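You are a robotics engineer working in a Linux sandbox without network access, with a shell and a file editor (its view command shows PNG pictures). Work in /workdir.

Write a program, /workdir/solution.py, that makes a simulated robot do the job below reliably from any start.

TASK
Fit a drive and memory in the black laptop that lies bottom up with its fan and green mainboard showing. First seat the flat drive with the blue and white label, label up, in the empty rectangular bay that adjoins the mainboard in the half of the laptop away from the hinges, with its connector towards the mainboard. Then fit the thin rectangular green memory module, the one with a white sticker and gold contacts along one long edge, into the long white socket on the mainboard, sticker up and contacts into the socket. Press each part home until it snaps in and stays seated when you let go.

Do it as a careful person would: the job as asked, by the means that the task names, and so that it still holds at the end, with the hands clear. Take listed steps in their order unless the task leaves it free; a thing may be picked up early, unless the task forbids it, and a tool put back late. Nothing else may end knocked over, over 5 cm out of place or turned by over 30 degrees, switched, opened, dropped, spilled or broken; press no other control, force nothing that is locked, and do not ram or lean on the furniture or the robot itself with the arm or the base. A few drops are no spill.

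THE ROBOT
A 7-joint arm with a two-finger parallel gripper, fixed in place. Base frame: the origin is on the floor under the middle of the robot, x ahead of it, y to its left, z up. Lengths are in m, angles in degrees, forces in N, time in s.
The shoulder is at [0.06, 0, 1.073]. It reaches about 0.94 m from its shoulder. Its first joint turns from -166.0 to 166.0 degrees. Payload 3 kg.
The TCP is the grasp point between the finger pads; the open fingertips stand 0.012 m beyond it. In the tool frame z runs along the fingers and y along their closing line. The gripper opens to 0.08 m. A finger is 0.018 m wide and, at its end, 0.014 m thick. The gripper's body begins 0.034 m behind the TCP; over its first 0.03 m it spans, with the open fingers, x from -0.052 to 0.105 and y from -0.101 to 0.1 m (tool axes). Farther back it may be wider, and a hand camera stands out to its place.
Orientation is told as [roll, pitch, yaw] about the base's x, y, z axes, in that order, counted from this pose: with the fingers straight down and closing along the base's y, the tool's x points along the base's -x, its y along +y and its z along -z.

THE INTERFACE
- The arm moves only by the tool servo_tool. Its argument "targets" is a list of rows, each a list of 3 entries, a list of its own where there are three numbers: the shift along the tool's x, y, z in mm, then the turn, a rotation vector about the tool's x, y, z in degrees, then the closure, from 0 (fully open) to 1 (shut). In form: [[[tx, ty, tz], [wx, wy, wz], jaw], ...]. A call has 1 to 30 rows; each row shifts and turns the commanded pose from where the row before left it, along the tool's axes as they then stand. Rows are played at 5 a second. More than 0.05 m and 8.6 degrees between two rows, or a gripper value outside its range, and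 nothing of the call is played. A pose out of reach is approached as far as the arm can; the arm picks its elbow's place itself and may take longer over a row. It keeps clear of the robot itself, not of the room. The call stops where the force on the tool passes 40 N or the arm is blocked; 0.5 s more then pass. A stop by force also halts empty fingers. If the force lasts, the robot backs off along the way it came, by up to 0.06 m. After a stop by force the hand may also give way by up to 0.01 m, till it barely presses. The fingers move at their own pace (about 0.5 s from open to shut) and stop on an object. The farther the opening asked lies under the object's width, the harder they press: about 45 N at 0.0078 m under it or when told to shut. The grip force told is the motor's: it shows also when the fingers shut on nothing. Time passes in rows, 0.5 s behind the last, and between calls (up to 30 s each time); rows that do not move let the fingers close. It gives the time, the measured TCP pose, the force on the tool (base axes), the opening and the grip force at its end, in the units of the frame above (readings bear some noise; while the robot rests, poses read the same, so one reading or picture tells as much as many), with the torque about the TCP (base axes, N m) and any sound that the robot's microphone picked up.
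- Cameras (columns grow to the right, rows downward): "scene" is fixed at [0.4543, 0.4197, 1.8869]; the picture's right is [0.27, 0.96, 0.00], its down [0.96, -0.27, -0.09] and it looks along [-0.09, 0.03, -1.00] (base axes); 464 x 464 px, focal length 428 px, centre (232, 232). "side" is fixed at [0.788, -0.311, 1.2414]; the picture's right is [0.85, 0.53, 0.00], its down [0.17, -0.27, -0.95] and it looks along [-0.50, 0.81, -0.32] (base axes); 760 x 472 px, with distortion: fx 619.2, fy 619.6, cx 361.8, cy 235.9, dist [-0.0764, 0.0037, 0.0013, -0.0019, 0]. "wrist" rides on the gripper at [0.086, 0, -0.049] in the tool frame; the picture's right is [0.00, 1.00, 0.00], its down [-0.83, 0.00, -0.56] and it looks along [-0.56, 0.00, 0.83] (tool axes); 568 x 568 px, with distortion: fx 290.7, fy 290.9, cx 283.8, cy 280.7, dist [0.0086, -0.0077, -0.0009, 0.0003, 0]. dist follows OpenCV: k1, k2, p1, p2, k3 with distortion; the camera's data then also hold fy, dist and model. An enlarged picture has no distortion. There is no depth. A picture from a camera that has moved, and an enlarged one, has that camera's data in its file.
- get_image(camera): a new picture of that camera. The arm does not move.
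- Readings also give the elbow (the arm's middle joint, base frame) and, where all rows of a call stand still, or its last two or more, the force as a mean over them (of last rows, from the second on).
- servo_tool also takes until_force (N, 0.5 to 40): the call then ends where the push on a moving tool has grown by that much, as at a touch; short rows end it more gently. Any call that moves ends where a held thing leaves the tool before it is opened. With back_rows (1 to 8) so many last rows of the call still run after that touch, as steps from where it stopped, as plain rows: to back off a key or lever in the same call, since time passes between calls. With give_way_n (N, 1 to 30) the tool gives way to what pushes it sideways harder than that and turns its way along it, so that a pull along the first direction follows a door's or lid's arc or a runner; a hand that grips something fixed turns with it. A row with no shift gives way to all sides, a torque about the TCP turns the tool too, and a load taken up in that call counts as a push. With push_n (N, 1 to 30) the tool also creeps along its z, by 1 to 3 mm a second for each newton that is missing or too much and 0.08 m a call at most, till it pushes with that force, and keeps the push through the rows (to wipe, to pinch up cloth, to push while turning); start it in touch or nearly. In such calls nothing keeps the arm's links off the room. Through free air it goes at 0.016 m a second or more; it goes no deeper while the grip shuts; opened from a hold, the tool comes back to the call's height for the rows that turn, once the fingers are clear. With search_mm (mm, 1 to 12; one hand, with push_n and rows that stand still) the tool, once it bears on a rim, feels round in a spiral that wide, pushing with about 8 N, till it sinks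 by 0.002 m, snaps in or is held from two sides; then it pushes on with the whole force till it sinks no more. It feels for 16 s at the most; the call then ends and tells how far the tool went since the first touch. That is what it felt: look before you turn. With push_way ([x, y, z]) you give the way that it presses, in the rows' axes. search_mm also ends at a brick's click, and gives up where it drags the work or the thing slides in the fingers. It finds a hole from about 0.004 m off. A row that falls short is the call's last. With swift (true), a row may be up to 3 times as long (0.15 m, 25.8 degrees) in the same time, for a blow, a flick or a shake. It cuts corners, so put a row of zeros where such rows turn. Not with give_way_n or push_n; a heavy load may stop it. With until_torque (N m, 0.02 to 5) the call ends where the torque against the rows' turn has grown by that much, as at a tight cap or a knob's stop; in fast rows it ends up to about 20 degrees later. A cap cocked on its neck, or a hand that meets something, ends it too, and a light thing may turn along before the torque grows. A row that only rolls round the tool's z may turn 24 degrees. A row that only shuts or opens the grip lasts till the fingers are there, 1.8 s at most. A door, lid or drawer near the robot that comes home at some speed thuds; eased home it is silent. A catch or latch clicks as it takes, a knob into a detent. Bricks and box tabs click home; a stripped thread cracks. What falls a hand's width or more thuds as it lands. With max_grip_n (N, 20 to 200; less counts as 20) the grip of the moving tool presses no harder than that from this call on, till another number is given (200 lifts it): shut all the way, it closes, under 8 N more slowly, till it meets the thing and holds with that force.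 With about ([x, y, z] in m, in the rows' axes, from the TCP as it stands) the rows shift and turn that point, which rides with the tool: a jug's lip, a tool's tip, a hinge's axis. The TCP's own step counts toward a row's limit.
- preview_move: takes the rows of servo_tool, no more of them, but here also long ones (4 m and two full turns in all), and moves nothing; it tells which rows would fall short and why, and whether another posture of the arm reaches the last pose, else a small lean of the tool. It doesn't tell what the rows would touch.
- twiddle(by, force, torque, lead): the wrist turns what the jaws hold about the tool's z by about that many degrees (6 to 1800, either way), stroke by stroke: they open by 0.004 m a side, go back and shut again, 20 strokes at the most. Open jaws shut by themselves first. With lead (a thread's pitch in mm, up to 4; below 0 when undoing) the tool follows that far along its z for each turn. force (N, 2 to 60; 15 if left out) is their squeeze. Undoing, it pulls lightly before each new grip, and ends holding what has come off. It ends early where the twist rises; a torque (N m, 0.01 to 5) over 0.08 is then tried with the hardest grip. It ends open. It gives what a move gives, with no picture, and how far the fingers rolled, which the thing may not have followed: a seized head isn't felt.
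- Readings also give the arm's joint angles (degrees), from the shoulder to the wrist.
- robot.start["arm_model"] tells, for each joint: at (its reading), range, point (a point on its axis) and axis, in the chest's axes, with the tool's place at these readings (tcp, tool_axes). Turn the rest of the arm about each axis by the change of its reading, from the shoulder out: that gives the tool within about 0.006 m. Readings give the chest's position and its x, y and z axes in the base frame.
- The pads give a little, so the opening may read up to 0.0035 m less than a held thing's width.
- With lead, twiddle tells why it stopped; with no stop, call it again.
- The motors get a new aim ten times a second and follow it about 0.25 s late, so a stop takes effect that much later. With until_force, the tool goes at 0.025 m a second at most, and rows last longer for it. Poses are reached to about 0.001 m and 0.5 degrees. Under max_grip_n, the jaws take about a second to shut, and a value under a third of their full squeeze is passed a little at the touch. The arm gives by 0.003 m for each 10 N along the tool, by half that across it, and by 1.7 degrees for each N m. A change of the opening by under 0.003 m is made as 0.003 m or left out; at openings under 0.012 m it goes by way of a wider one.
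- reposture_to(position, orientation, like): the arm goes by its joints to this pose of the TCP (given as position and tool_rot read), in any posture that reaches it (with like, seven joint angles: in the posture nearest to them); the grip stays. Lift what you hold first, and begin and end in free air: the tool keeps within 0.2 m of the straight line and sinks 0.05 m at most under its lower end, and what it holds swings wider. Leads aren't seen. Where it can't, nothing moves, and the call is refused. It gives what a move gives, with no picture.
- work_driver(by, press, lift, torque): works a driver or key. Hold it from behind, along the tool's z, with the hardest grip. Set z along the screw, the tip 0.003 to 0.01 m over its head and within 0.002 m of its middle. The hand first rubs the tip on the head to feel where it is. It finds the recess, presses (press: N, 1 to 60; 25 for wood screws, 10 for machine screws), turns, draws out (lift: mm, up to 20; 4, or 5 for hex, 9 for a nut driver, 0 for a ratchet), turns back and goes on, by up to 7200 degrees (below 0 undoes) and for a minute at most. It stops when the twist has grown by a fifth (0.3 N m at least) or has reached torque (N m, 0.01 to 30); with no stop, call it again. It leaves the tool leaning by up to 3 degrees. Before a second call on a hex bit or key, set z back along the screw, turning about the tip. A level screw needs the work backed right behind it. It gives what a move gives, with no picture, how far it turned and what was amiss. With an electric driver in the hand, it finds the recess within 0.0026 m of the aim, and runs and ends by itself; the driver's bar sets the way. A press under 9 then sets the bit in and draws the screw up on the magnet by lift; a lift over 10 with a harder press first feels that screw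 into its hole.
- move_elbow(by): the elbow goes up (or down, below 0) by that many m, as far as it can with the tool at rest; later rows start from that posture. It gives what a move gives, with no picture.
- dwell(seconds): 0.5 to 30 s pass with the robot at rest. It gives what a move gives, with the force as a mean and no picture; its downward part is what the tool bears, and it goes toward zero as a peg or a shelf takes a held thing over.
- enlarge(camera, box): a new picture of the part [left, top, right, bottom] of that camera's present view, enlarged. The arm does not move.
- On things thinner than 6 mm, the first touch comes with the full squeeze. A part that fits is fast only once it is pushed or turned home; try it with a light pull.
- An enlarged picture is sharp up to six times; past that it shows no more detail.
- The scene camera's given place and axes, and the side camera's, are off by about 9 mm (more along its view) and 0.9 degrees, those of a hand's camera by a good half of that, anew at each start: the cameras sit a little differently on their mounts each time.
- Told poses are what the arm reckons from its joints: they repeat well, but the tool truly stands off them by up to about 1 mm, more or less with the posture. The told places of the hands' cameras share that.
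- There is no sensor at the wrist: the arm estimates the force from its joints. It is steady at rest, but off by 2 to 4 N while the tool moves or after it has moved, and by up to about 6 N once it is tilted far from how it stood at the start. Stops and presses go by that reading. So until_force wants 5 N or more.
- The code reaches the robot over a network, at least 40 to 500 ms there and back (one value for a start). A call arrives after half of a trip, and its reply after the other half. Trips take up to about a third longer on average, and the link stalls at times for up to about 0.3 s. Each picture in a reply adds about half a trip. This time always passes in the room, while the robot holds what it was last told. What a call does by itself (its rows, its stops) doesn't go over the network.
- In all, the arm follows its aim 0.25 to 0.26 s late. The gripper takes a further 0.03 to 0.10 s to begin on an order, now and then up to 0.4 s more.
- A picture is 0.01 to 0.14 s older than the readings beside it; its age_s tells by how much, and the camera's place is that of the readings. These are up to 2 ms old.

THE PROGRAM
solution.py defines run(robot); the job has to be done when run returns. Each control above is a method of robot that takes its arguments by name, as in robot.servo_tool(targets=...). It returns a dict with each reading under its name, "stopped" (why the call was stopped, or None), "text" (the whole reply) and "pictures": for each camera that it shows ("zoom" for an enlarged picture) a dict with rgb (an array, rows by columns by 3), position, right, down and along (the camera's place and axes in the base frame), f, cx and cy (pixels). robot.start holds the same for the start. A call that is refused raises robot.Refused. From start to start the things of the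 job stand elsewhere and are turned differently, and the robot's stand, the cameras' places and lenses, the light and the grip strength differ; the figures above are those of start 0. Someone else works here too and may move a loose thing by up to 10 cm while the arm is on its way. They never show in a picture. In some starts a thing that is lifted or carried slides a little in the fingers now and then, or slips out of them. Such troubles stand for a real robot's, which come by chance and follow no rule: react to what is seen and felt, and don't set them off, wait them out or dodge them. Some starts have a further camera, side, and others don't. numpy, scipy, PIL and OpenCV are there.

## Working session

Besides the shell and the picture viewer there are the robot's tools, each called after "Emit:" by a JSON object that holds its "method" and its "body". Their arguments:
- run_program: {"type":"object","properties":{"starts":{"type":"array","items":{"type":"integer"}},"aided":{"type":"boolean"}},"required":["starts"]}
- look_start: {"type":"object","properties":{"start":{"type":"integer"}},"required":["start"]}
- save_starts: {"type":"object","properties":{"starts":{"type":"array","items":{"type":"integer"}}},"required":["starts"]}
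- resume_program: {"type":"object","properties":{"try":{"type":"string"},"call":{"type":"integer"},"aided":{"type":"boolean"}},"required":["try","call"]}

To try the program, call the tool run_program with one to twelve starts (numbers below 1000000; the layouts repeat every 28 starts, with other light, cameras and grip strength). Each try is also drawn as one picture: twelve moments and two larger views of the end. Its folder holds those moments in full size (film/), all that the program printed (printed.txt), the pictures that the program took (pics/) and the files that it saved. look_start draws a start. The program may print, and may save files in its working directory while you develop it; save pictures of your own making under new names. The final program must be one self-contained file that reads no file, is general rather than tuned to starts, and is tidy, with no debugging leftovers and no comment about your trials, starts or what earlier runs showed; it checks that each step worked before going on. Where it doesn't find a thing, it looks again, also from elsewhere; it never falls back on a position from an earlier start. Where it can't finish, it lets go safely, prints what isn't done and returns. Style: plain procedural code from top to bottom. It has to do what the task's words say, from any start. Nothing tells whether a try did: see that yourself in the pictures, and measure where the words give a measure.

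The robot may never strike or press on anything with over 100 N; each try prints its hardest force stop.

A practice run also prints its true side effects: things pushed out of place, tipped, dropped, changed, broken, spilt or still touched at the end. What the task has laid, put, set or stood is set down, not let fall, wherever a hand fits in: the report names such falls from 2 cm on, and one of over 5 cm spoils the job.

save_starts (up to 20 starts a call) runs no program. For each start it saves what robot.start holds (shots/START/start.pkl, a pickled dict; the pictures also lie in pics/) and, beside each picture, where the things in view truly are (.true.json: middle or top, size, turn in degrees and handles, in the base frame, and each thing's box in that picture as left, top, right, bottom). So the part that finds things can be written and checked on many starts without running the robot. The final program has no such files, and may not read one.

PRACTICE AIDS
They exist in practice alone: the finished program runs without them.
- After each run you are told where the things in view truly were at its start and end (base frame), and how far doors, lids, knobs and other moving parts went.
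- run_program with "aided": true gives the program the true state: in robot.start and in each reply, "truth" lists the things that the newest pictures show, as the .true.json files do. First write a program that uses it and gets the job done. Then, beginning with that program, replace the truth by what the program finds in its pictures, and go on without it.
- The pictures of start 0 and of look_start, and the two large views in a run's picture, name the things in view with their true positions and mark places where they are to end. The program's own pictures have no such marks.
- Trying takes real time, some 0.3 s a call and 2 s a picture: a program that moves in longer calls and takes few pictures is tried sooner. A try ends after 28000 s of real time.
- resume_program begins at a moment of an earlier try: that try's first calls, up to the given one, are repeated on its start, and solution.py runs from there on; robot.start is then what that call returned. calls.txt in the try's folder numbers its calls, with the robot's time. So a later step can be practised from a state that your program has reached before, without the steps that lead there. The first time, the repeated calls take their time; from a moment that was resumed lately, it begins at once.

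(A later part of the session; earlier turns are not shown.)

```bash
cd /workdir && cat mk.sh && wc -l src/*.py && cat src/a_vision.py
```

```text
#!/bin/bash
cd /workdir; cat src/a_vision.py src/b_motion.py src/c_task.py src/dbg.py "$@" > solution.py
  324 src/a_vision.py
  299 src/b_motion.py
  274 src/c_task.py
   63 src/dbg.py
   48 src/exp.py
   35 src/exp2.py
   31 src/exp3.py
   39 src/exp4.py
   19 src/exp5.py
   18 src/exp6.py
   34 src/exp7.py
 1184 total
"""Fit a drive and a memory module into an opened laptop.

Lengths are in mm and angles in degrees; a pose is a 4 x 4 matrix in the base frame.
"""
import cv2
import numpy as np
from scipy.ndimage import gaussian_filter1d
from scipy.optimize import least_squares
from scipy.spatial.transform import Rotation

# ------------------------------------------------------------------ what the things look like
# A thing's frame lies in the middle of its underside.
# "paint" is a rough drawing of its top, to find it by: (colour, shape).
# "edges" are exact outlines, to measure it by: (shape, height, sides, what is stronger inside).
# A block has two heights: its outline is its top, but its foot on the sides that face the camera.
# A shape is a disc (x, y, radius) or a rectangle (x, y, length, width, turn).
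# "grips" are ways to hold a part, the best first: (x, y, turn of the hand, span between the fingers).
# "seat" is where a part belongs in the laptop, and "landing" where it is set down before it is pushed home.

BLACK, GREY, STEEL, WHITE = (48, 48, 48), (85, 85, 85), (175, 175, 175), (230, 230, 230)
GREEN, BLUE, COPPER, GOLD = (60, 110, 65), (55, 120, 150), (215, 130, 60), (170, 165, 70)
LIGHT, REDDISH, YELLOWISH = (0.33, 0.34, 0.33), (1, -1, 0), (1, 0, -1)
GREENISH, BLUISH, PURPLISH = (-1, 1, 0), (-0.5, 0, 0.5), (1, -1.6, 0.6)

LAPTOP = {
    "name": "laptop", "top": 14, "extent": (336, 216), "grain": 3.0, "reach": 6.0, "trust": 0.6,
    "size": (340, 236, 21),
    "paint": [
        (STEEL, (0, -49, 326, 71, 0)), (STEEL, (79.5, 23.7, 84, 44, 0)), (STEEL, (148, 18, 28, 34, 0)),
        (GREEN, (-28, 14, 92, 180, 0)), (GREEN, (-112, 50, 80, 66, 0)), (STEEL, (-112, -27, 78, 82, 0)),
        (BLACK, (-160, -27, 20, 82, 0)), (BLACK, (-113, -33, 24)), (COPPER, (-76, 13.5, 140, 9, -7.5)),
        (COPPER, (-34.6, 8, 21, 24, 0)), (WHITE, (-36.4, 66.5, 80, 12, 0)), (WHITE, (-35.4, 49.2, 47, 8, 4)),
        (WHITE, (-47.8, 33.7, 43, 10, -2)), (WHITE, (-7.9, 34.2, 28, 8, 0)), (WHITE, (74.5, 76.7, 20, 9, 5)),
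        (WHITE, (151, 79, 10, 36, 0)), (STEEL, (25.5, 63, 12, 32, 0)), (GOLD, (25.4, 22.2, 4, 38, 0)),
    ],
    "edges": [
        ((-35.35, 49.21, 46.93, 9.0, 4.0), 14.0, "NESW", LIGHT),      # stickers on the mainboard
        ((-47.84, 33.73, 42.98, 11.52, -2.0), 14.0, "NESW", LIGHT),
        ((-7.91, 34.24, 27.94, 8.98, 0.0), 14.0, "NESW", LIGHT),
        ((1.6, 82.65, 4.35), 14.0, "", LIGHT),                        # white dots
        ((13.58, 72.67, 2.71), 14.0, "", LIGHT),
        ((-81.3, 35.74, 2.81), 14.0, "", LIGHT),
        ((-111.7, 78.62, 2.93), 14.0, "", LIGHT),
        ((-55.7, -43.62, 2.87), 14.0, "", LIGHT),
        ((-4.33, -46.56, 2.86), 14.0, "", LIGHT),
        ((2.56, 17.25, 4.21), 14.0, "", LIGHT),                       # rings round the screws
        ((-17.36, 100.65, 3.72), 14.0, "", LIGHT),
        ((12.6, 99.61, 2.4), 14.0, "", LIGHT),
        ((-71.78, 100.63, 3.03), 14.0, "", LIGHT),
        ((-62.66, -69.53, 3.1), 14.0, "", LIGHT),
        ((17.63, -71.55, 2.78), 14.0, "", LIGHT),
        ((25.41, 22.22, 3.57, 38.04, 0.0), 16.3, "NES", YELLOWISH),   # tongue of the drive's connector
        ((79.54, 23.75, 83.99, 43.98, 0.0), 10.54, "NESW", LIGHT),    # plate on the floor of the bay
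        ((91.04, -49.85, 144.62, 71.24, 0.0), 10.37, "N", LIGHT),     # plate beside the bay
        ((74.54, 76.67, 20.01, 9.53, 5.0), 10.26, "NESW", LIGHT),     # sticker beside the bay
        ((149.17, 28.61, 28.0, 56.0, 0.0), 10.7, "SW", LIGHT),        # plate behind the bay
        ((152.81, 27.77, 21.0, 14.0, 0.0), 10.7, "NE", LIGHT),
        ((151.06, 70.46, 9.2, 20.0, 3.0), 10.3, "SW", LIGHT),         # stickers behind the bay
        ((154.8, 86.25, 9.3, 22.3, 3.0), 10.4, "NE", LIGHT),
    ],
}
DRIVE = {  # its connector is at -x
    "name": "drive", "top": 7, "extent": (108, 78), "grain": 2.0, "reach": 4.0, "trust": 0.8,
    "size": (100, 70, 7), "seat": (73.5, 20.7, 12.3), "landing": (79.0, 20.7, 12.3), "play": 1.2,
    "grips": [(0, 0, 180, 70), (15, 0, 180, 70), (-15, 0, 180, 70), (32, 0, 180, 70), (-32, 0, 180, 70)],
    "paint": [
        (GREY, (0, 0, 100, 70, 0)), (WHITE, (2, -7.3, 80, 41.4, 0)), (BLUE, (2, 20.7, 80, 14.6, 0)),
        (STEEL, (-12, 4.7, 42, 8.5, 0)), (STEEL, (-8, -18, 45, 8.5, 0)),
    ],
    "edges": [
        ((2, -7.3, 80, 41.4, 0), 7.05, "NESW", LIGHT),
        ((2, 20.7, 80, 14.6, 0), 7.05, "NEW", BLUISH),
    ],
}
MODULE = {  # its contacts are at +y
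    "name": "memory module", "top": 1, "extent": (74, 36), "grain": 1.0, "reach": 2.0, "trust": 0.6,
    "size": (67.6, 30, 2), "seat": (-36.4, 49.65, 15.3), "landing": (-36.4, 49.0, 16.5), "play": 0.7,
    "grips": [(0, -16.5, 90, 67.6), (0, -12, 90, 67.6), (0, 0, 90, 67.6), (0, 0, 0, 30), (14, 0, 0, 30),
              (-14, 0, 0, 30), (0, 12, 90, 67.6), (27, 0, 0, 30), (-27, 0, 0, 30)],
    "paint": [
        (GREEN, (0, 0, 67.6, 30, 0)), (GOLD, (0, 13.4, 64, 2.6, 0)), (BLACK, (-24, -3, 10, 14, 0)),
        (BLACK, (-11, -3, 10, 14, 0)), (WHITE, (17.5, -3, 22, 12, 0)),
    ],
    "edges": [
        ((0, 0, 67.6, 30.1, 0), 1.0, "S", GREENISH),                  # rear edge
        ((-24, -3, 10, 14, 0), (2.0, 1.0), "NESW", PURPLISH),         # chips
        ((-11, -3, 10, 14, 0), (2.0, 1.0), "NESW", PURPLISH),
        ((17.5, -3, 22, 12, 0), 2.05, "NESW", LIGHT),                 # sticker
        ((0, 13.45, 64, 2.6, 0), 1.0, "S", REDDISH),                  # contacts
    ],
}


# ------------------------------------------------------------------ geometry

def frame(position=(0, 0, 0), yaw=0.0, pitch=0.0, roll=0.0):
    pose = np.eye(4)
    pose[:3, :3] = Rotation.from_euler("xyz", [roll, pitch, yaw], degrees=True).as_matrix()
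    pose[:3, 3] = position
    return pose


def twist(vector):
    """The pose for a shift and a rotation vector."""
    pose = frame(vector[:3])
    pose[:3, :3] = Rotation.from_rotvec(np.array(vector[3:6], float), degrees=True).as_matrix()
    return pose


def untwist(pose):
    return np.r_[pose[:3, 3], Rotation.from_matrix(pose[:3, :3]).as_rotvec(degrees=True)]


def inverse(pose):
    return np.linalg.inv(pose)


def apply(pose, points):
    return np.asarray(points, float) @ pose[:3, :3].T + pose[:3, 3]


def heading(pose):
    return np.degrees(np.arctan2(-pose[0, 1], pose[1, 1]))


def lean(pose):
    return np.degrees(np.arccos(min(1.0, abs(pose[2, 2]))))


def wrap(angle):
    return (angle + 180) % 360 - 180


# ------------------------------------------------------------------ vision

def as_view(picture, mount=np.eye(4)):
    """A picture with its camera's pose; mount corrects the pose that the robot tells."""
    told = frame(np.array(picture["position"]) * 1000)
    told[:3, :3] = Rotation.from_matrix(np.c_[picture["right"], picture["down"], picture["along"]]).as_matrix()
    return {"rgb": np.asarray(picture["rgb"], np.float32), "told": told, "pose": told @ mount,
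            "focal": np.array([picture["f"], picture.get("fy", picture["f"])]),
            "centre": np.array([picture["cx"], picture["cy"]]), "dist": picture.get("dist")}


def project(view, points):
    local = apply(inverse(view["pose"]), points)
    flat = np.clip(local[..., :2] / np.maximum(local[..., 2:], 1.0), -1.6, 1.6)
    if view["dist"] is not None:
        square = np.minimum((flat ** 2).sum(-1, keepdims=True), 2.2)
        flat = flat * (1 + view["dist"][0] * square + view["dist"][1] * square ** 2)
    return flat * view["focal"] + view["centre"]


def sample(image, pixels):
    pixels = pixels.astype(np.float32)
    return cv2.remap(image, pixels[..., 0], pixels[..., 1], cv2.INTER_LINEAR, borderMode=cv2.BORDER_REPLICATE)


def in_picture(view, pixels):
    return ((pixels > 3) & (pixels < np.array(view["rgb"].shape[1::-1]) - 4)).all(-1)


def tones(rgb):
    """Brightness and two colour contrasts, as logarithms, so that exposure and colour cast drop out."""
    red, green, blue = cv2.split(np.log(cv2.GaussianBlur(rgb, (0, 0), 0.8) + 25))
    return cv2.merge([(red + green + blue) / 3, 2 * (green - red), green - blue])


def drawing(model, grain):
    fine = grain / 4
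    columns, rows = (int(size / grain) for size in model["extent"])
    x, y = np.meshgrid((np.arange(columns * 4) - columns * 2 + 0.5) * fine, (np.arange(rows * 4) - rows * 2 + 0.5) * fine)
    image = np.full((*x.shape, 3), BLACK, np.float32)
    for colour, shape in model["paint"]:
        offset = (x - shape[0]) + 1j * (y - shape[1])
        if len(shape) == 3:
            image[abs(offset) < shape[2]] = colour
        else:
            offset = offset * np.exp(-1j * np.radians(shape[4]))
            image[(abs(offset.real) < shape[2] / 2) & (abs(offset.imag) < shape[3] / 2)] = colour
    return cv2.resize(image, (columns, rows), interpolation=cv2.INTER_AREA)


def search(view, model, middle, radius, count=3):
    """The best matches (score, pose) for a thing lying flat, at any turn, within radius of middle."""
    grain = max(model["grain"], min(2.0, radius / 80))
    pattern = tones(drawing(model, grain))
    half = (np.array(pattern.shape[1::-1]) - 1) / 2
    cells = int((radius + max(model["extent"]) / 2) / grain)
    steps = (np.arange(4 * cells + 2) - 2 * cells - 0.5) * grain / 2
    x, y = np.meshgrid(steps, steps)
    pixels = project(view, np.dstack([x, y, np.full_like(x, model["top"])]) + middle)
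    plan = np.where(in_picture(view, pixels)[..., None], sample(view["rgb"], pixels), np.float32(GREY))
    size = 2 * cells + 1
    plan = tones(cv2.resize(plan, (size, size), interpolation=cv2.INTER_AREA))
    plan += 0.05 * (np.indices((size, size)).sum(0) % 2)[..., None].astype(np.float32)  # keeps plain areas from matching
    found = []
    for yaw in range(0, 360, 5):
        turn = frame(yaw=yaw)[:2, :2]
        span = np.array([2 * int(radius / grain) + pattern.shape[1], 2 * int(radius / grain) + pattern.shape[0]])
        warp = np.c_[turn, cells - turn @ (span - 1) / 2]
        turned = cv2.warpAffine(plan, warp, tuple(span), flags=cv2.INTER_LINEAR | cv2.WARP_INVERSE_MAP,
                                borderMode=cv2.BORDER_REFLECT)
        scores = cv2.matchTemplate(turned, pattern, cv2.TM_CCOEFF_NORMED)
        inside = np.hypot(*(np.indices(scores.shape) - int(radius / grain))) <= radius / grain
        for _ in range(count):
            _, score, _, corner = cv2.minMaxLoc(scores, inside.astype(np.uint8))
            place = (warp @ np.r_[corner + half, 1] - cells) * grain
            found.append((score, frame(np.r_[place, 0] + middle, yaw)))
            cv2.circle(scores, corner, int(half[1]), -1, -1)
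    best = []
    for score, pose in sorted(found, key=lambda match: -match[0]):
        if all(np.linalg.norm(pose[:3, 3] - other[:3, 3]) > half[1] * grain for _, other in best):
            best.append((score, pose))
    return best[:count]


def edge_points(model, eye):
    """Points along a model's outlines as seen from eye, their outward normals and their colour mixes."""
    points, normals, mixes = [], [], []
    for shape, height, sides, mix in model["edges"]:
        if len(shape) == 3:
            spots = [(shape[2] * way, way) for way in np.exp(2j * np.pi * np.arange(8) / 8)]
        else:
            spots, turn = [], np.exp(1j * np.radians(shape[4]))
            for side in sides:
                way = 1j ** "ENWS".index(side)
                depth, length = shape[2:4] if side in "EW" else shape[3:1:-1]
                for along in np.linspace(1 - length / 2, length / 2 - 1, int(np.clip(length / 2.5, 2, 20))):
                    spots.append((turn * way * (depth / 2 + 1j * along), turn * way))
        for spot, way in spots:
            point, normal = np.add(shape[:2], [spot.real, spot.imag]), [way.real, way.imag]
            points.append([*point, np.min(height) if (eye[:2] - point) @ normal > 0 else np.max(height)])
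            normals.append([*normal, 0])
            mixes.append(mix)
    return np.array(points), np.array(normals), np.array(mixes, np.float32)


def hidden(view, points):
    """Which points lie behind one of the view's blocks (pose, low corner, high corner)."""
    result = np.zeros(len(points), bool)
    for pose, low, high in view.get("blocks", []):
        eye = apply(inverse(pose), view["pose"][:3, 3])
        rays = apply(inverse(pose), points) - eye + 1e-9
        first, second = (low - eye) / rays, (high - eye) / rays
        enter, leave = np.minimum(first, second).max(1), np.maximum(first, second).min(1)
        result |= (enter < leave) & (enter < 1) & (leave > 0)
    return result


def trace_edges(view, points, normals, mixes, reach):
    """Looks for each edge up to reach beside its point: where it is (px), its normal there, and if it is clear."""
    offsets = np.linspace(-1, 1, 41)
    start = project(view, points)
    along = project(view, points + 0.1 * np.cross(normals, [0, 0, 1])) - start
    outward = project(view, points + 0.1 * normals) - start
    across = along[:, ::-1] * [1, -1] / (np.linalg.norm(along, axis=1, keepdims=True) + 1e-9)
    scale = (across * outward).sum(1) / 0.1
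    across *= np.sign(scale)[:, None]
    span = np.maximum(abs(scale) * reach, 2.5)
    pixels = (start[:, None, None] + (span[:, None] * offsets)[..., None, None] * across[:, None, None]
              + np.linspace(-7, 7, 5)[:, None] * along[:, None, None])
    colours = sample(view["rgb"], pixels.reshape(len(points), -1, 2)).reshape(len(points), 41, 5, 3).mean(2)
    smooth = max(1.0, 16 / np.median(span))
    slope = -gaussian_filter1d((colours * mixes[:, None]).sum(2), smooth, axis=1, order=1, mode="nearest")
    peak = np.clip((slope * (1 - 0.4 * offsets ** 2)).argmax(1), 1, 39)
    before, top, after = (slope[np.arange(len(points)), peak + step] for step in (-1, 0, 1))
    fine = np.clip(0.5 * (after - before) / np.maximum(2 * top - before - after, 1e-6), -1, 1)
    found = start + ((offsets[peak] + fine / 20) * span)[:, None] * across
    contrast = top * 20 / span * np.maximum(1, span / 12) / np.clip(colours.mean((1, 2)), 25, 100)
    return found, across, (contrast > 0.025) & (abs(offsets[peak]) < 0.9)


def measure(view, model, guess, lean_play):
    """Fits a thing's outlines to a view: its pose, and the share of outlines found on the side that fits worst."""
    points, normals, mixes = edge_points(model, apply(inverse(guess), view["pose"][:3, 3]))
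    seen = in_picture(view, project(view, apply(guess, points))) & ~hidden(view, apply(guess, points))
    if seen.sum() < 25:
        return guess, 0.0
    points, normals, mixes = points[seen], normals[seen], mixes[seen]
    play = np.array([50, 50, 10, lean_play, lean_play, 50])
    change = np.zeros(6)
    for reach, slack in ((1, 4), (0.7, 2), (0.4, 1), (0.2, 0.6), (0.1, 0.4)):
        pose = guess @ twist(change)
        found, across, clear = trace_edges(view, apply(pose, points), normals @ pose[:3, :3].T, mixes,
                                           reach * model["reach"])
        for _ in range(6):
            misses = [((project(view, apply(guess @ twist(change + step), points)) - found) * across).sum(1)
                      for step in np.vstack([np.zeros(6), 0.01 * np.eye(6)])]
            slopes = (np.array(misses[1:]) - misses[0]) / 0.01
            weights = clear / (slack ** 2 + misses[0] ** 2) / 4
            change -= np.linalg.solve((slopes * weights) @ slopes.T + np.diag(play ** -2.0),
                                      slopes @ (weights * misses[0]) + change / play ** 2)
    fitting = clear & (abs(misses[0]) < 1.0)
    sides = [normals @ way > 0.8 for way in ([1, 0, 0], [0, 1, 0], [-1, 0, 0], [0, -1, 0])]
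    return guess @ twist(change), min((fitting[side].sum() + 0.4) / (side.sum() + 1) for side in sides)


def starting_poses(view, model, guess, doubt):
    """Poses to measure from: the guess, the matches around it, and those nearer, farther and tilted."""
    yield guess
    matches = [pose for _, pose in search(view, model, guess[:3, 3], doubt, 2)]
    yield from matches
    for pose in matches:
        ray = (view["pose"] - pose)[:3, 3]
        for nearer in (0, 0.04, -0.04, 0.09, -0.09):
            for pitch, roll in ((0, 0), (0, 8), (0, -8), (8, 0), (-8, 0), (0, 18), (0, -18), (18, 0), (-18, 0)):
                if model is not LAPTOP or pitch == roll == 0:
                    yield frame(ray * nearer) @ pose @ frame(pitch=pitch, roll=roll)


def recognise(view, model, guess, doubt):
    """The pose of a thing that shows in the view within doubt of the guess, or None."""
    lean_play = 1.0 if model is LAPTOP else 10.0
    best, best_quality = None, model["trust"]
    for pose in starting_poses(view, model, guess, doubt):
        for _ in range(2):
            pose, quality = measure(view, model, pose, lean_play)
        if quality > best_quality:
            best, best_quality = pose, quality
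        if quality > 0.84:
            break
    return best
```

```bash
cd /workdir && cat src/b_motion.py
```

```text
# ------------------------------------------------------------------ the arm

SHOULDER = np.array([60.0, 0.0, 1073.0])
DOWN = np.diag([-1.0, 1.0, -1.0, 1.0])   # the tool's axes with the fingers straight down
FINGERTIP = 12.0                         # how far the fingers stand beyond the TCP
OPEN = 80.0
EASY_STRETCH = 695.0                     # from shoulder to wrist, with the elbow still well bent
CARRY_HEIGHT = 35.0                      # over the bench: clears the laptop
STILL = [0.0, 0.0, 0.0]

state = {}    # the robot, its last reading, its aim and what it has learnt of its camera
places = {}   # where each thing was last seen in this run


def ask(control, **arguments):
    """Calls one of the robot's controls, and notes if a part is heard to snap in or to pop out."""
    reply = getattr(state["robot"], control)(**arguments)
    heard = str(reply.get("heard"))
    if "snap" in heard or "pop" in heard:
        state["snapped"] = heard.rfind("snap") > heard.rfind("pop")
    return reply


def hand(tips, yaw, pitch=0.0, roll=0.0):
    """The tool's pose with the fingertips at this point."""
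    return frame(tips, yaw, pitch, roll) @ frame([0, 0, FINGERTIP]) @ DOWN


def tool():
    """The tool's measured pose."""
    roll, pitch, yaw = state["reading"]["tool_rot"]
    return frame(np.array(state["reading"]["position"]) * 1000, yaw, pitch, roll) @ DOWN


def fingertips():
    return apply(tool(), [0, 0, FINGERTIP])


def opening():
    return state["reading"]["gripper_width"] * 1000


def force():
    return np.array(state["reading"].get("mean force", state["reading"]["wrist_force"]))


def raised(pose, height):
    return frame([0, 0, height]) @ pose


def bearing(position):
    return np.degrees(np.arctan2(position[1] - SHOULDER[1], position[0] - SHOULDER[0]))


def stretch(pose):
    """How far the wrist is from the shoulder at this pose of the tool."""
    x, y, z = apply(inverse(pose), SHOULDER)
    return np.hypot(np.hypot(x, y) - 88, z + 210)


def wrist_turn(pose):
    """About how far the last joint stands from the middle of its range at this pose."""
    return wrap(heading(pose) - bearing(pose[:3, 3]) - 45)


def between(start, goal, share):
    pose = start @ twist(np.r_[STILL, untwist(inverse(start) @ goal)[3:] * share])
    pose[:3, 3] = start[:3, 3] + (goal - start)[:3, 3] * share
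    return pose


def upright(pose):
    """The same pose of the tool, turned about the fingertips if it leans too far."""
    roll, pitch, yaw = Rotation.from_matrix((pose @ DOWN)[:3, :3]).as_euler("xyz", degrees=True)
    return hand(apply(pose, [0, 0, FINGERTIP]), yaw, np.clip(pitch, -18, 18), np.clip(roll, -9, 9))


def play(poses, width=None, **options):
    """Leads the aim through the poses, one a row. True if all rows were played."""
    if width is not None:
        state["jaw"] = float(np.clip(1 - width / OPEN, 0, 1))
    for first in range(0, len(poses), 30):
        path = [state["aim"]] + poses[first:first + 30]
        steps = [untwist(inverse(a) @ b) for a, b in zip(path, path[1:])]
        rows = [[step[:3].tolist(), step[3:].tolist(), state["jaw"]] for step in steps]
        state["reading"] = reading = ask("servo_tool", targets=rows, **options)
        state["aim"] = path[-1]
        if reading["stopped"]:
            state["aim"] = tool()
            if "on the row's line" in reading["stopped"]:
                way = path[-1][:3, 3] - path[0][:3, 3]
                state["aim"] = between(path[0], path[-1], (tool() - path[0])[:3, 3] @ way / (way @ way + 1e-9))
            return False
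    return True


def move(goal, step, width=None, **options):
    """A straight move, step mm a row, with time to settle. True if it wasn't stopped."""
    change = untwist(inverse(state["aim"]) @ goal)
    count = max(1, int(np.ceil(max(np.linalg.norm(change[:3]) / step, np.linalg.norm(change[3:]) / 4))))
    return play([between(state["aim"], goal, (i + 1) / count) for i in range(count)] + [goal] * 2, width, **options)


def shift(vector, step, **options):
    return move(frame(vector) @ state["aim"], step, **options)


def set_fingers(width):
    return play([state["aim"]] * 3, width)


def correct(goal):
    """Makes up for most of what the measured pose lacks of the goal."""
    return move(between(tool(), goal, 0.8) @ inverse(tool()) @ state["aim"], 2)


def rise(height):
    """Goes straight up till the fingertips are at least this high over the bench."""
    lack = state["bench"] + height - apply(state["aim"], [0, 0, FINGERTIP])[2]
    return lack < 1 or shift([0, 0, lack], 7)


def travel(goal, width=None):
    """A move through free air that turns the wrist the way its range allows."""
    if np.linalg.norm(untwist(inverse(tool()) @ state["aim"])) > 4:
        state["aim"] = tool()
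    start = state["aim"]
    turn = wrist_turn(goal) - wrist_turn(start) + wrap(bearing(goal[:3, 3]) - bearing(start[:3, 3]))
    unturned = frame(goal[:3, 3], -turn) @ frame(-goal[:3, 3]) @ goal
    rest = untwist(inverse(start) @ unturned)
    count = int(np.ceil(max(np.linalg.norm(rest[:3]) / 28, (abs(turn) + np.linalg.norm(rest[3:])) / 5.3))) + 1
    shares = 0.5 - 0.5 * np.cos(np.pi * np.arange(1, count + 1) / count)
    poses = [between(start, unturned, share) for share in shares]
    for pose, share in zip(poses, shares):
        pose[:3, :3] = frame(yaw=turn * share)[:3, :3] @ pose[:3, :3]
    return play(poses + poses[-1:] * 3, width)


def touch_down(depth):
    """Lowers the tool by depth at most, till it is stopped twice at the same height. True if it touches."""
    lowest = raised(state["aim"], -depth)
    for _ in range(4):
        before = tool()[2, 3]
        if move(lowest, max(0.6, depth / 28), until_force=6):
            return False
        if before - tool()[2, 3] < 0.4:
            break
    return True


def let_go():
    """Eases any push, opens the fingers a little, and lifts them clear."""
    shift([0, 0, max(0, (tool() - state["aim"])[2, 3])], 2)
    set_fingers(opening() + 3.3)
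    rise(50)


# ------------------------------------------------------------------ looking

def blocks(model):
    """What may hide a thing from the wrist camera: the hand and the other things."""
    half = opening() / 2
    found = [(tool(), np.array(low), np.array(high)) for low, high in (
        ((-11, half - 1, -10), (11, half + 16, 13)), ((-11, -half - 16, -10), (11, 1 - half, 13)),
        ((-12, half, -45), (12, half + 28, -10)), ((-12, -half - 28, -45), (12, -half, -10)),
        ((-30, -105, -100), (30, 105, -34)))]
    if model is LAPTOP:
        for part in (DRIVE, MODULE):
            high = np.array(part["size"]) * [0.5, 0.5, 1] + 1.5
            found.append((places[part["name"]], high * [-1, -1, 0], high))
    elif on_bench(model):
        found.append((places["laptop"], np.array([-168, -97, 3]), np.array([168, 116, 21])))
    return found


def on_bench(model):
    return places[model["name"]][2, 3] < state["bench"] + 3


def corners(model, margin):
    half = np.array(model["size"][:2]) / 2 + margin
    return apply(places[model["name"]], [[x * half[0], y * half[1], 0] for x in (-1, 1) for y in (-1, 1)])


def wrist_view(points):
    """An enlarged wrist picture that takes in the points."""
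    lens = dict(state["lens"], pose=tool() @ state["camera"] @ state["mount"])
    pixels = project(lens, points)
    size = lens["rgb"].shape[0]
    low, high = np.clip(pixels.min(0), 0, size), np.clip(pixels.max(0), 0, size)
    side = int(np.clip((high - low).max(), size / 6 + 1, size - 2))
    left, top = (int(value) for value in np.clip((low + high - side) / 2, 0, size - side))
    reply = ask("enlarge", camera="wrist", box=[left, top, left + side, top + side])
    return as_view(reply["pictures"]["zoom"], state["mount"])


def spot(model, doubt):
    """Looks for a thing in the latest wrist picture, within doubt of its last place, and notes where it is."""
    pose = recognise(dict(state["view"], blocks=blocks(model)), model, places[model["name"]], doubt)
    if pose is None:
        return False
    lies_flat = model is not LAPTOP and pose[2, 3] < state["bench"] + 2 and lean(pose) < 3
    places[model["name"]] = frame(pose[:3, 3], heading(pose)) if lies_flat else pose
    return True


def look(model, doubt):
    state["view"] = wrist_view(corners(model, max(doubt, 45)))
    return spot(model, doubt)


def viewpoint(target, yaw, height, pitch=0.0):
    """A pose within reach from which the wrist camera, height above the target, sees it past the fingers."""
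    pose = hand(STILL, yaw, pitch)
    eye = apply(frame(target, yaw), [-height * np.tan(np.radians(22 - pitch)), 0, height])
    pose = frame(eye - apply(pose, state["camera"][:3, 3])) @ pose
    while stretch(pose) > EASY_STRETCH - 10:
        pose = frame(-5 * frame(yaw=bearing(pose[:3, 3]))[:3, 0]) @ pose
    return pose


def glance(model, height, doubt):
    """Brings the wrist camera over a thing's last place and looks for it."""
    target = places[model["name"]][:3, 3]
    rise(50)
    travel(viewpoint(target, bearing(target) + 45 + np.clip(wrist_turn(tool()), -110, 20), height))
    return look(model, doubt)


def visit(model):
    """Looks for a thing from close by; if it has gone, from higher up and then from close by again."""
    height = 300 if model is LAPTOP else 150
    return glance(model, height, 60) or (glance(model, height + 100, 150) and glance(model, height, 60))


def bench_point(view):
    """Where a camera's axis meets the bench."""
    return apply(view["pose"], [0, 0, (state["bench"] - view["pose"][2, 3]) / view["pose"][2, 2]])


def matches_on_bench(view, model):
    middle = bench_point(view)
    return [pose for _, pose in search(view, model, middle, 450, 2)]


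def find(model):
    """Finds a thing: at its last place, or else in new pictures with the arm in several places."""
    if visit(model):
        return True
    for swing in (40, -35, 0):
        yaw = bearing(state["middle"]) + swing
        travel(hand(apply(frame([*SHOULDER[:2], state["bench"]], yaw), [450, 0, 270]), yaw - swing))
        views = [as_view(ask("get_image", camera=camera)["pictures"][camera], mount)
                 for camera, mount in (("scene", np.eye(4)), ("wrist", state["mount"]))]
        for view in views:
            for places[model["name"]] in matches_on_bench(view, model):
                if visit(model):
                    return True
    return False


def calibrate():
    """Finds how the wrist camera truly sits, and the bench's height, from several views of the laptop."""
    shots = []
    for turn, height, pitch in ((-70, 230, 15), (0, 210, -15), (40, 300, 0), (110, 230, 15)):
        middle = apply(places["laptop"], [15, 25, LAPTOP["top"]])
        travel(viewpoint(middle, bearing(middle) + turn, height, pitch))
        if look(LAPTOP, 25):
            shots.append((state["view"]["told"], inverse(state["view"]["pose"]) @ places["laptop"]))
    if len(shots) < 3:
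        return False
    marks = np.array([[-70, -40, 14], [-70, 90, 14], [100, -40, 14], [100, 90, 14]])

    def misses(values):
        return np.concatenate([(apply(told @ twist(values[:6]) @ seen, marks)
                                - apply(frame(values[6:9], values[9]), marks)).ravel() for told, seen in shots])

    best = least_squares(misses, np.r_[np.zeros(6), places["laptop"][:3, 3], heading(places["laptop"])])
    if abs(best.fun).max() > 2.0:
        return False
    state["mount"], state["bench"], places["laptop"] = twist(best.x[:6]), best.x[8], frame(best.x[6:9], best.x[9])
    return True


def locate(part):
    """Finds a part and, where it lies in the laptop, the laptop in the same picture."""
    if not find(part):
        return False
    return on_bench(part) or spot(LAPTOP, 15) or (find(LAPTOP) and find(part))


def offset(part, place):
    """A part's shift and turn from its seat or its landing place, in the laptop's axes."""
    return untwist(inverse(places["laptop"] @ frame(part[place])) @ places[part["name"]])


def within(values, limits):
    return bool((abs(values) <= limits).all())
```

```bash
cd /workdir && cat src/c_task.py
```

```text
# ------------------------------------------------------------------ picking up and setting down

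# How far a part may be off a place: along the laptop's x, y, z and about them.
ABOVE = np.array([0.6, 0.6, 7, 2, 1.5, 0.8])        # over its landing, to be set down
LINED_UP = np.array([2, 2, 1, 4, 2, 2])             # at its landing, to be slid in
IN_THE_BAY = np.array([10, 8, 1, 2.5, 2.5, 10])     # near its landing, to be lined up without lifting
ON_THE_SOCKET = np.array([8, 8, 4, 12, 8, 15])      # near its seat, to be nudged in
SEATED = np.array([1.3, 1.3, 1.8, 5, 3, 1.5])       # in its seat, as well as one picture tells


def intrusion(points):
    """How deep the deepest of the points lies inside the laptop's outline; below 0 if all are outside."""
    depths = np.array(LAPTOP["size"][:2]) / 2 - abs(apply(inverse(places["laptop"]), points)[:, :2])
    return depths.min(1).max(initial=-np.inf)


def awkwardness(part, grip, span):
    """How badly a grip suits the arm, here and at the seat, and how little room it leaves the fingers."""
    here, there = places[part["name"]] @ grip, places["laptop"] @ frame(part["landing"]) @ grip
    cost = lean(grip) / 5 + 25 * abs(here[2, 1])
    for pose in (here, there):
        cost += max(0, abs(wrist_turn(pose)) - 145) / 5 + max(0, stretch(pose) - EASY_STRETCH)
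    lower_corner = apply(grip, [-9 * np.sign(grip[2, 0]), 0, FINGERTIP])
    if lean(grip) > 1 and not within(lower_corner[:2], np.array(part["size"][:2]) / 2):
        cost += 1000    # leaning fingers reach a thin part with their lower corners only
    if intrusion([places[part["name"]][:3, 3]]) < 0:
        tips = apply(here, [[x, side * (span / 2 + y), FINGERTIP] for x in (-10, 10) for y in (0, 19) for side in (-1, 1)])
        cost += 2 * max(0, intrusion(tips[tips[:, 2] < state["bench"] + LAPTOP["top"]]))
    return cost


def choose_grip(part, failed):
    """The best of a part's grips, by preference one that hasn't failed: its entry, and the tool's pose on the part."""
    options = []
    for rank, entry in enumerate(part["grips"]):
        x, y, yaw, span = entry
        for turn in (0, 180):
            for pitch in (0, 7, -7):
                grip = hand([x, y, 0], yaw + turn, pitch)
                cost = rank + turn / 360 + 20 * failed.count(entry) + awkwardness(part, grip, span)
                options.append((cost, entry, grip))
    return min(options, key=lambda option: option[0])[1:]


def holding():
    return abs(opening() + 1 - state["span"]) < 3.5 and state["reading"]["gripper_force"] > 10


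def shortfall(ideal, pose):
    """How far the fingertips at a pose stay above the lower of the two edges that the ideal pose would hold."""
    edges = apply(ideal, [[0, side * state["span"] / 2, FINGERTIP] for side in (-1, 1)])
    return apply(inverse(pose), edges)[:, 2].max() - FINGERTIP


def grasp(part, failed):
    """Takes hold of a part by two opposite edges. A grip that doesn't work is added to failed."""
    entry, grip = choose_grip(part, failed)
    state["span"], thickness = entry[3], part["size"][2]
    cramped = part is MODULE and within(offset(part, "seat"), ON_THE_SOCKET)
    width = state["span"] + (3.5 if cramped else 8.5)
    travel(raised(upright(places[part["name"]] @ grip), 28), width)
    if look(part, 15):
        ideal = places[part["name"]] @ grip
        goal = raised(upright(ideal), shortfall(ideal, upright(ideal)) + thickness + 3)
        if move(goal, 5, until_force=10) and not within(untwist(inverse(goal) @ tool()), [0.8, 0.6, 2, 0.4, 1, 1]):
            correct(goal)
        if touch_down(shortfall(ideal, tool()) + (5 if on_bench(part) else 3 - thickness / 2)):
            shift([0, 0, 0.15 * thickness], 1)
        if shortfall(ideal, tool()) < 0.4 + 0.7 * thickness:
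            set_fingers(state["span"] - 9)
            state["picked"] = tool()
            if holding():
                return True
            set_fingers(width)
    failed.append(entry)
    return False


def follow(part, hold):
    """Notes where a part has been carried to. True if it is still between the fingers."""
    places[part["name"]] = tool() @ hold
    if not holding():
        x, y, _ = places[part["name"]][:3, 3]
        places[part["name"]] = frame([x, y, state["bench"] + 10], heading(places[part["name"]]))
    return holding()


def lift(part):
    """Lifts the part in the hand clear of the laptop's wall and over it."""
    if on_bench(part) and intrusion(corners(part, 0)) > -6:
        away = (places[part["name"]] - places["laptop"])[:2, 3]
        shift([*(10 * away / np.linalg.norm(away)), 1], 2)
    rise(CARRY_HEIGHT + max(0, fingertips()[2] - corners(part, 0)[:, 2].min()))


def carry(part):
    """Brings the part in the hand to its landing place and lowers it till it touches. False if it got lost."""
    hold = inverse(tool()) @ places[part["name"]]
    lift(part)
    hover = CARRY_HEIGHT - part["landing"][2]
    height, tries = hover, 0
    while tries < 6 and follow(part, hold):
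        tries += 1
        goal = raised(upright(places["laptop"] @ frame(part["landing"]) @ inverse(hold)), height)
        if height == hover:
            travel(goal)
        elif tool()[2, 3] > goal[2, 3] + 5:
            move(goal, 5, until_force=10)
        else:
            correct(goal)
        if not follow(part, hold):
            break
        look(part, 10)
        hold = inverse(tool()) @ places[part["name"]]
        if not spot(LAPTOP, 15) and height == hover:
            if not find(LAPTOP):
                return False
        elif within(offset(part, "landing"), ABOVE):
            break
        elif within(offset(part, "landing")[:2], 5):
            height = 4
    if not follow(part, hold):
        return False
    touch_down(offset(part, "landing")[2] + 6)
    return follow(part, hold)


def put_back():
    """Sets what the hand holds down where it was picked up."""
    rise(CARRY_HEIGHT)
    travel(raised(state["picked"], CARRY_HEIGHT))
    touch_down(CARRY_HEIGHT + 3)


# ------------------------------------------------------------------ seating

def glide(part, place, beyond=0.0):
    """Moves the hand, level and slowly, by what the part lacks of a place, and by beyond more."""
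    error = offset(part, place)
    way = frame(yaw=heading(places["laptop"]))[:3, :2] @ -error[:2]
    distance = np.linalg.norm(way)
    way /= distance + 1e-6
    middle = places[part["name"]][:3, 3]
    change = frame(middle + way * distance, -error[5]) @ frame(-middle)
    goal = apply(change, fingertips()) + way * beyond
    move(change @ state["aim"], 0.8)
    for _ in range(3):
        lack = (goal - fingertips()) * [1, 1, 0]
        if np.linalg.norm(lack) > 0.35:
            shift(0.7 * lack / max(1, np.linalg.norm(lack)), 0.7)
    places[part["name"]] = change @ places[part["name"]]


def lies_at(part, place, limits):
    """Takes a new picture. True if it shows the part within the limits of a place in the laptop."""
    seen = look(part, 10)
    spot(LAPTOP, 15)
    return seen and within(offset(part, place), limits)


def bring(part, failed):
    """Picks a part up, sets it down before its connector, slides it in and lets go."""
    if not grasp(part, failed):
        return
    if not carry(part):
        if holding():
            put_back()
    elif lies_at(part, "landing", LINED_UP):
        glide(part, "seat")
    let_go()


def straighten(part, failed):
    """Takes hold of a part that lies askew on the floor of its bay, lines it up, slides it in and lets go."""
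    if not grasp(part, failed):
        return
    if lies_at(part, "landing", IN_THE_BAY):
        glide(part, "landing")
        if lies_at(part, "landing", LINED_UP):
            glide(part, "seat")
    let_go()


def finger_on(part):
    """Sets the shut fingers lightly on a part, clear of the socket's body. True if they touch it."""
    point = apply(places[part["name"]], [0, -3, part["size"][2]])
    poses = [hand(point, bearing(point), -pitch) for pitch in range(14)]
    goal = next((pose for pose in poses if stretch(pose) < EASY_STRETCH), poses[-1])
    travel(raised(goal, 20), width=0)
    move(raised(goal, 5), 5, until_force=10)
    return touch_down(fingertips()[2] - point[2] + 6) and abs(fingertips()[2] - point[2]) < 3


def nudge(part):
    """Slides a part that lies just beside its seat into it, under a light finger."""
    if finger_on(part):
        shift([0, 0, -1.5], 1)
        glide(part, "seat", 0.7)


def press(part):
    """Presses a part down, harder step by step, till it snaps in."""
    if finger_on(part):
        idle = force()
        for _ in range(16):
            if state["snapped"] or np.linalg.norm(force() - idle) > 29 or not shift([0, 0, -1.5], 0.75):
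                break


def fit(part):
    """Looks at how a part lies and does the step that is due, till it has snapped in and lies in its seat."""
    state["snapped"] = False
    failed, touches, pressed, refitted = [], 0, False, False
    for _ in range(30):
        if not locate(part):
            return False
        error = offset(part, "seat")
        if state["snapped"]:
            if refitted or within(error, SEATED):
                return within(error, 3 * SEATED)
            refitted = True    # it went in askew: it is taken out and fitted once more
        touches += 1
        loose = touches <= 4 and not state["snapped"]
        pressed = not pressed and not state["snapped"] and within(error, [part["play"], part["play"], 2.4, 4.5, 2.5, 1.2])
        if pressed:
            press(part)
        elif loose and part is DRIVE and within(offset(part, "landing"), IN_THE_BAY):
            straighten(part, failed)
        elif loose and part is MODULE and within(error, ON_THE_SOCKET):
            nudge(part)
        else:
            bring(part, failed)
            touches = 0
    return False


# ------------------------------------------------------------------ the job

def begin(robot):
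    state.update(robot=robot, reading=robot.start, jaw=0.0, span=OPEN, snapped=False, mount=np.eye(4), bench=800.0)
    state["aim"] = tool()
    state["lens"] = as_view(robot.start["pictures"]["wrist"])
    state["camera"] = inverse(tool()) @ state["lens"]["told"]
    scene = as_view(robot.start["pictures"]["scene"])
    state["middle"] = bench_point(scene)
    for model in (LAPTOP, DRIVE, MODULE):
        places[model["name"]] = matches_on_bench(scene, model)[0]


def work():
    """Does the job, and tells how it ended."""
    if not any(find(LAPTOP) and calibrate() for _ in range(3)):
        return "Not done: the laptop wasn't found, so neither the drive nor the memory module is fitted."
    if not fit(DRIVE):
        return "Not done: the drive isn't seated, and the memory module isn't fitted."
    if not fit(MODULE):
        return "Not done: the drive is seated, but the memory module isn't."
    if not (locate(DRIVE) and within(offset(DRIVE, "seat"), 3 * SEATED)):
        return "Not done: the memory module is seated, but the drive is no longer seen in its seat."
    return "Done: the drive and the memory module have snapped in and stay seated."


def run(robot):
    begin(robot)
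    try:
        print(work())
    except robot.Refused as refusal:
        print(f"Not done: the robot refused a move before both parts were checked in their seats ({refusal}).")
        if holding():
            put_back()
            let_go()
    rise(150)
```

```bash
cd /workdir && cat src/dbg.py && cat src/exp7.py && cat mkr.sh && ls runs | tail -20 && python3 dev/grasps.py 026_start12 170 280; ./mk.sh
```

```text
import pickle
np.set_printoptions(precision=2, suppress=True, linewidth=200)
_out = open('log.txt', 'w', buffering=1)
def log(*a):
    print(*[round(float(x), 2) if isinstance(x, float) else x for x in a], file=_out)
class Spy:
    def __init__(s, robot):
        s.r = robot; s.start = robot.start; s.Refused = robot.Refused; s.n = 0
    def __getattr__(s, name):
        def call(**kw):
            r = getattr(s.r, name)(**kw); s.n += 1
            if 'position' in r:
                extra = {k: v for k, v in r.items() if not k.startswith('stopped') and k not in ('stopped', 'text', 't', 'position', 'tool_rot', 'wrist_force', 'ft_torque', 'gripper_width', 'gripper_force', 'joint angles', 'elbow', "joints allow a turn about the tool's z of", 'chest position', 'chest axes', 'truth', 'pictures', 'mean force')}
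                L = frame(np.r_[places['laptop'][:2, 3], 800], heading(places['laptop']))
                p = apply(inverse(L), np.array(r['position']) * 1000); F = np.array(r['wrist_force']) @ L[:3, :3]
                st = r['stopped'] or ''
                log(' #%d t%.0f' % (s.n, r['t']), p.round(1), r['tool_rot'], 'F', F.round(1), 'w%.1f g%.0f q4 %.0f q7 %.0f' % (r['gripper_width'] * 1000, r['gripper_force'], r['joint angles'][3], r['joint angles'][6]), 'touch' if 'as much as was asked' in st else st and 'STOP ' + st, extra or '')
            elif 'heard' in r: log(' #%d heard in picture' % s.n, r['heard'])
            return r
        return call
def keep(tag):
    d = {k: v for k, v in state.items() if k not in ('robot', 'view', 'reading')}
    d['reading'] = {k: v for k, v in state['reading'].items() if k != 'pictures'}
    d['lens'] = dict(d['lens'], rgb=np.zeros((d['lens']['rgb'].shape[0], 1), np.uint8))
    pickle.dump((d, places), open('state%d.pkl' % state['robot'].n, 'wb'))
def restore(robot):
    d, p = pickle.loads(BLOB); state.update(d); places.update(p); state.update(robot=Spy(robot)); state['robot'].n = CALL
def _wrap(name, keeps=False):
    f = globals()[name]
    def g(*a, **k):
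        if keeps: keep(name)
        log('>', name, *[x['name'] for x in a if isinstance(x, dict)], '@%d' % state['robot'].n)
        r = f(*a, **k)
        if r is False: log('<', name, 'FALSE')
        return r
    globals()[name] = g
for _n in ('grasp', 'carry', 'glide', 'nudge', 'straighten', 'press', 'fit', 'locate'): _wrap(_n, True)
for _n in ('calibrate', 'let_go', 'put_back'): _wrap(_n)
_measure, _recognise, _choose, _qs = measure, recognise, choose_grip, []
def measure(*a):
    r = _measure(*a); _qs.append(r[1]); return r
def recognise(view, model, guess, doubt):
    _qs.clear(); r = _recognise(view, model, guess, doubt); n = state['robot'].n
    q = max(_qs[1::2]); tag = 'see %s #%d q%.2f n%d' % (model['name'][:6], n, q, len(_qs) // 2)
    pickle.dump((dict(view, rgb=view['rgb'].astype(np.uint8)), model['name'], guess, doubt, r), open('view%d_%s.pkl' % (n, model['name'][:3]), 'wb'))
    if r is None: log(tag, 'NONE', untwist(guess))
    elif model is LAPTOP: log(tag, untwist(inverse(guess) @ r))
    else: log(tag, untwist(inverse(places['laptop'] @ frame(model['seat'])) @ r), 'z %.1f' % r[2, 3], 'moved %.1f' % np.linalg.norm((r - guess)[:3, 3]))
    return r
_offset, _last = offset, [None]
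def offset(part, place):
    r = _offset(part, place)
    if _last[0] != str(r): log('  offset', place, r); _last[0] = str(r)
    return r
def choose_grip(part, failed):
    e, g = _choose(part, failed); a, b = places[part['name']] @ g, places['laptop'] @ frame(part['landing']) @ g
    log('grip', e, 'yaw %.0f lean %.0f wt %.0f %.0f stretch %.0f %.0f' % (heading(g), lean(g), wrist_turn(a), wrist_turn(b), stretch(a), stretch(b)), 'bench %.1f' % state['bench'])
    return e, g
_run = run
def run(robot):
    _run(Spy(robot))

COUNTS = (6, 7)
def run(robot):
    robot = Spy(robot); begin(robot)
    find(LAPTOP); calibrate()
    rng = np.random.default_rng(int(abs(places['laptop'][0, 3]) * 10))
    for part, n in zip((DRIVE, MODULE), COUNTS):
        locate(part); home = places[part['name']].copy()
        for k in range(n + 1):
            failed, line = [], ''
            for a in range(10):
                if not locate(part):
                    print(part['name'][:3], k, line, 'NOT FOUND @%d' % robot.n); rise(150); return
                if a == 0: line = '@%d %s' % (robot.n, np.r_[apply(inverse(places['laptop']), places[part['name']][:3, 3]), lean(places[part['name']])].round().astype(int))
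                if grasp(part, failed):
                    hold = inverse(tool()) @ places[part['name']]
                    lift(part)
                    if follow(part, hold): break
                    line += ' lost'; let_go()
                else: line += ' miss'
            else:
                print(part['name'][:3], k, line, 'STUCK @%d' % robot.n); rise(150); return
            if k: print(part['name'][:3], line, end='; ')
            if k == n: break
            goal = places['laptop'] @ frame(part['landing'])
            while True:
                p = frame([*rng.normal(0, 35, 2), 0]) @ between(home, goal, rng.uniform(0, 1.05)); p[2, 3] = state['bench'] + CARRY_HEIGHT
                d = intrusion(p[None, :3, 3]); g = upright(p @ inverse(hold))
                if (abs(d + 3) < part['size'][1] * .6 if k % 2 == 0 else d > 0) and stretch(g) < 700 and abs(wrist_turn(g)) < 160: break
            travel(g); set_fingers(opening() + 8); places[part['name']] = frame([*p[:2, 3], state['bench'] + 10], heading(p)); rise(50)
        if carry(part): pass
        let_go()
        print('\nfit', fit(part))
    rise(150)
#!/bin/bash
# mkr.sh run call files...
cd /workdir; r=$1; n=$2; shift; shift
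./mk.sh "$@"; python3 -c "print('BLOB =', repr(open('runs/$r/state$n.pkl','rb').read())); print('CALL = $n')" >> solution.py
023_start10
023_start15
023_start17
023_start2
023_start21
023_start24
023_start26
023_start9
024_start0
025_start12
025_start14
025_start16
025_start18
025_start3
025_start4
026_start12
026_start14
026_start16
026_start27
026_start3
179 (0,-16.5,90,67.6) yaw 90 lean 0 part [-181.  -44.   13.] yaw -39 tilt [ 14. -17.] tips [  1.  -16.    1.2] w 74.3 - MISS
189 (0,-12,90,67.6) yaw 90 lean 0 part [-181.  -44.   13.] yaw -39 tilt [ 14. -17.] tips [ -0.  -11.3   0.5] w 74.3 - MISS
199 (0,0,0,30) yaw -0 lean 0 part [-181.  -44.   13.] yaw -39 tilt [ 13. -17.] tips [0.6 1.3 3.7] w 38.4 - MISS
209 (0,0,90,67.6) yaw 90 lean 0 part [-182.  -44.   13.] yaw -40 tilt [ 14. -17.] tips [ 0.9  0.7 -0.8] w 76.4 - MISS
219 (14,0,0,30) yaw -0 lean 0 part [-181.  -44.   13.] yaw -39 tilt [ 13. -16.] tips [14.2  0.7  1.5] w 38.4 - MISS
229 (-14,0,0,30) yaw -0 lean 0 part [-181.  -44.   13.] yaw -39 tilt [ 14. -16.] tips [-12.3   1.4   3.9] w 38.4 - MISS
238 (27,0,0,30) yaw -0 lean 0 part [-181.  -44.   13.] yaw -39 tilt [ 13. -16.] tips [26.6 -0.4 -1.5] w 38.4 27.2 MISS
248 (0,12,90,67.6) yaw 90 lean 0 part [-183.  -45.   12.] yaw -41 tilt [ 14. -16.] tips [-0.1 13.  -0.6] w 76.2 - MISS
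257 (-27,0,0,30) yaw -0 lean 0 part [-182.  -45.   13.] yaw -41 tilt [ 14. -16.] tips [-26.8   0.2   2. ] w 38.2 - MISS
267 (0,-16.5,90,67.6) yaw 90 lean 0 part [-183.  -45.   12.] yaw -41 tilt [ 14. -16.] tips [ 37.6  19.8 131.6] w 76.2 - MISS
```

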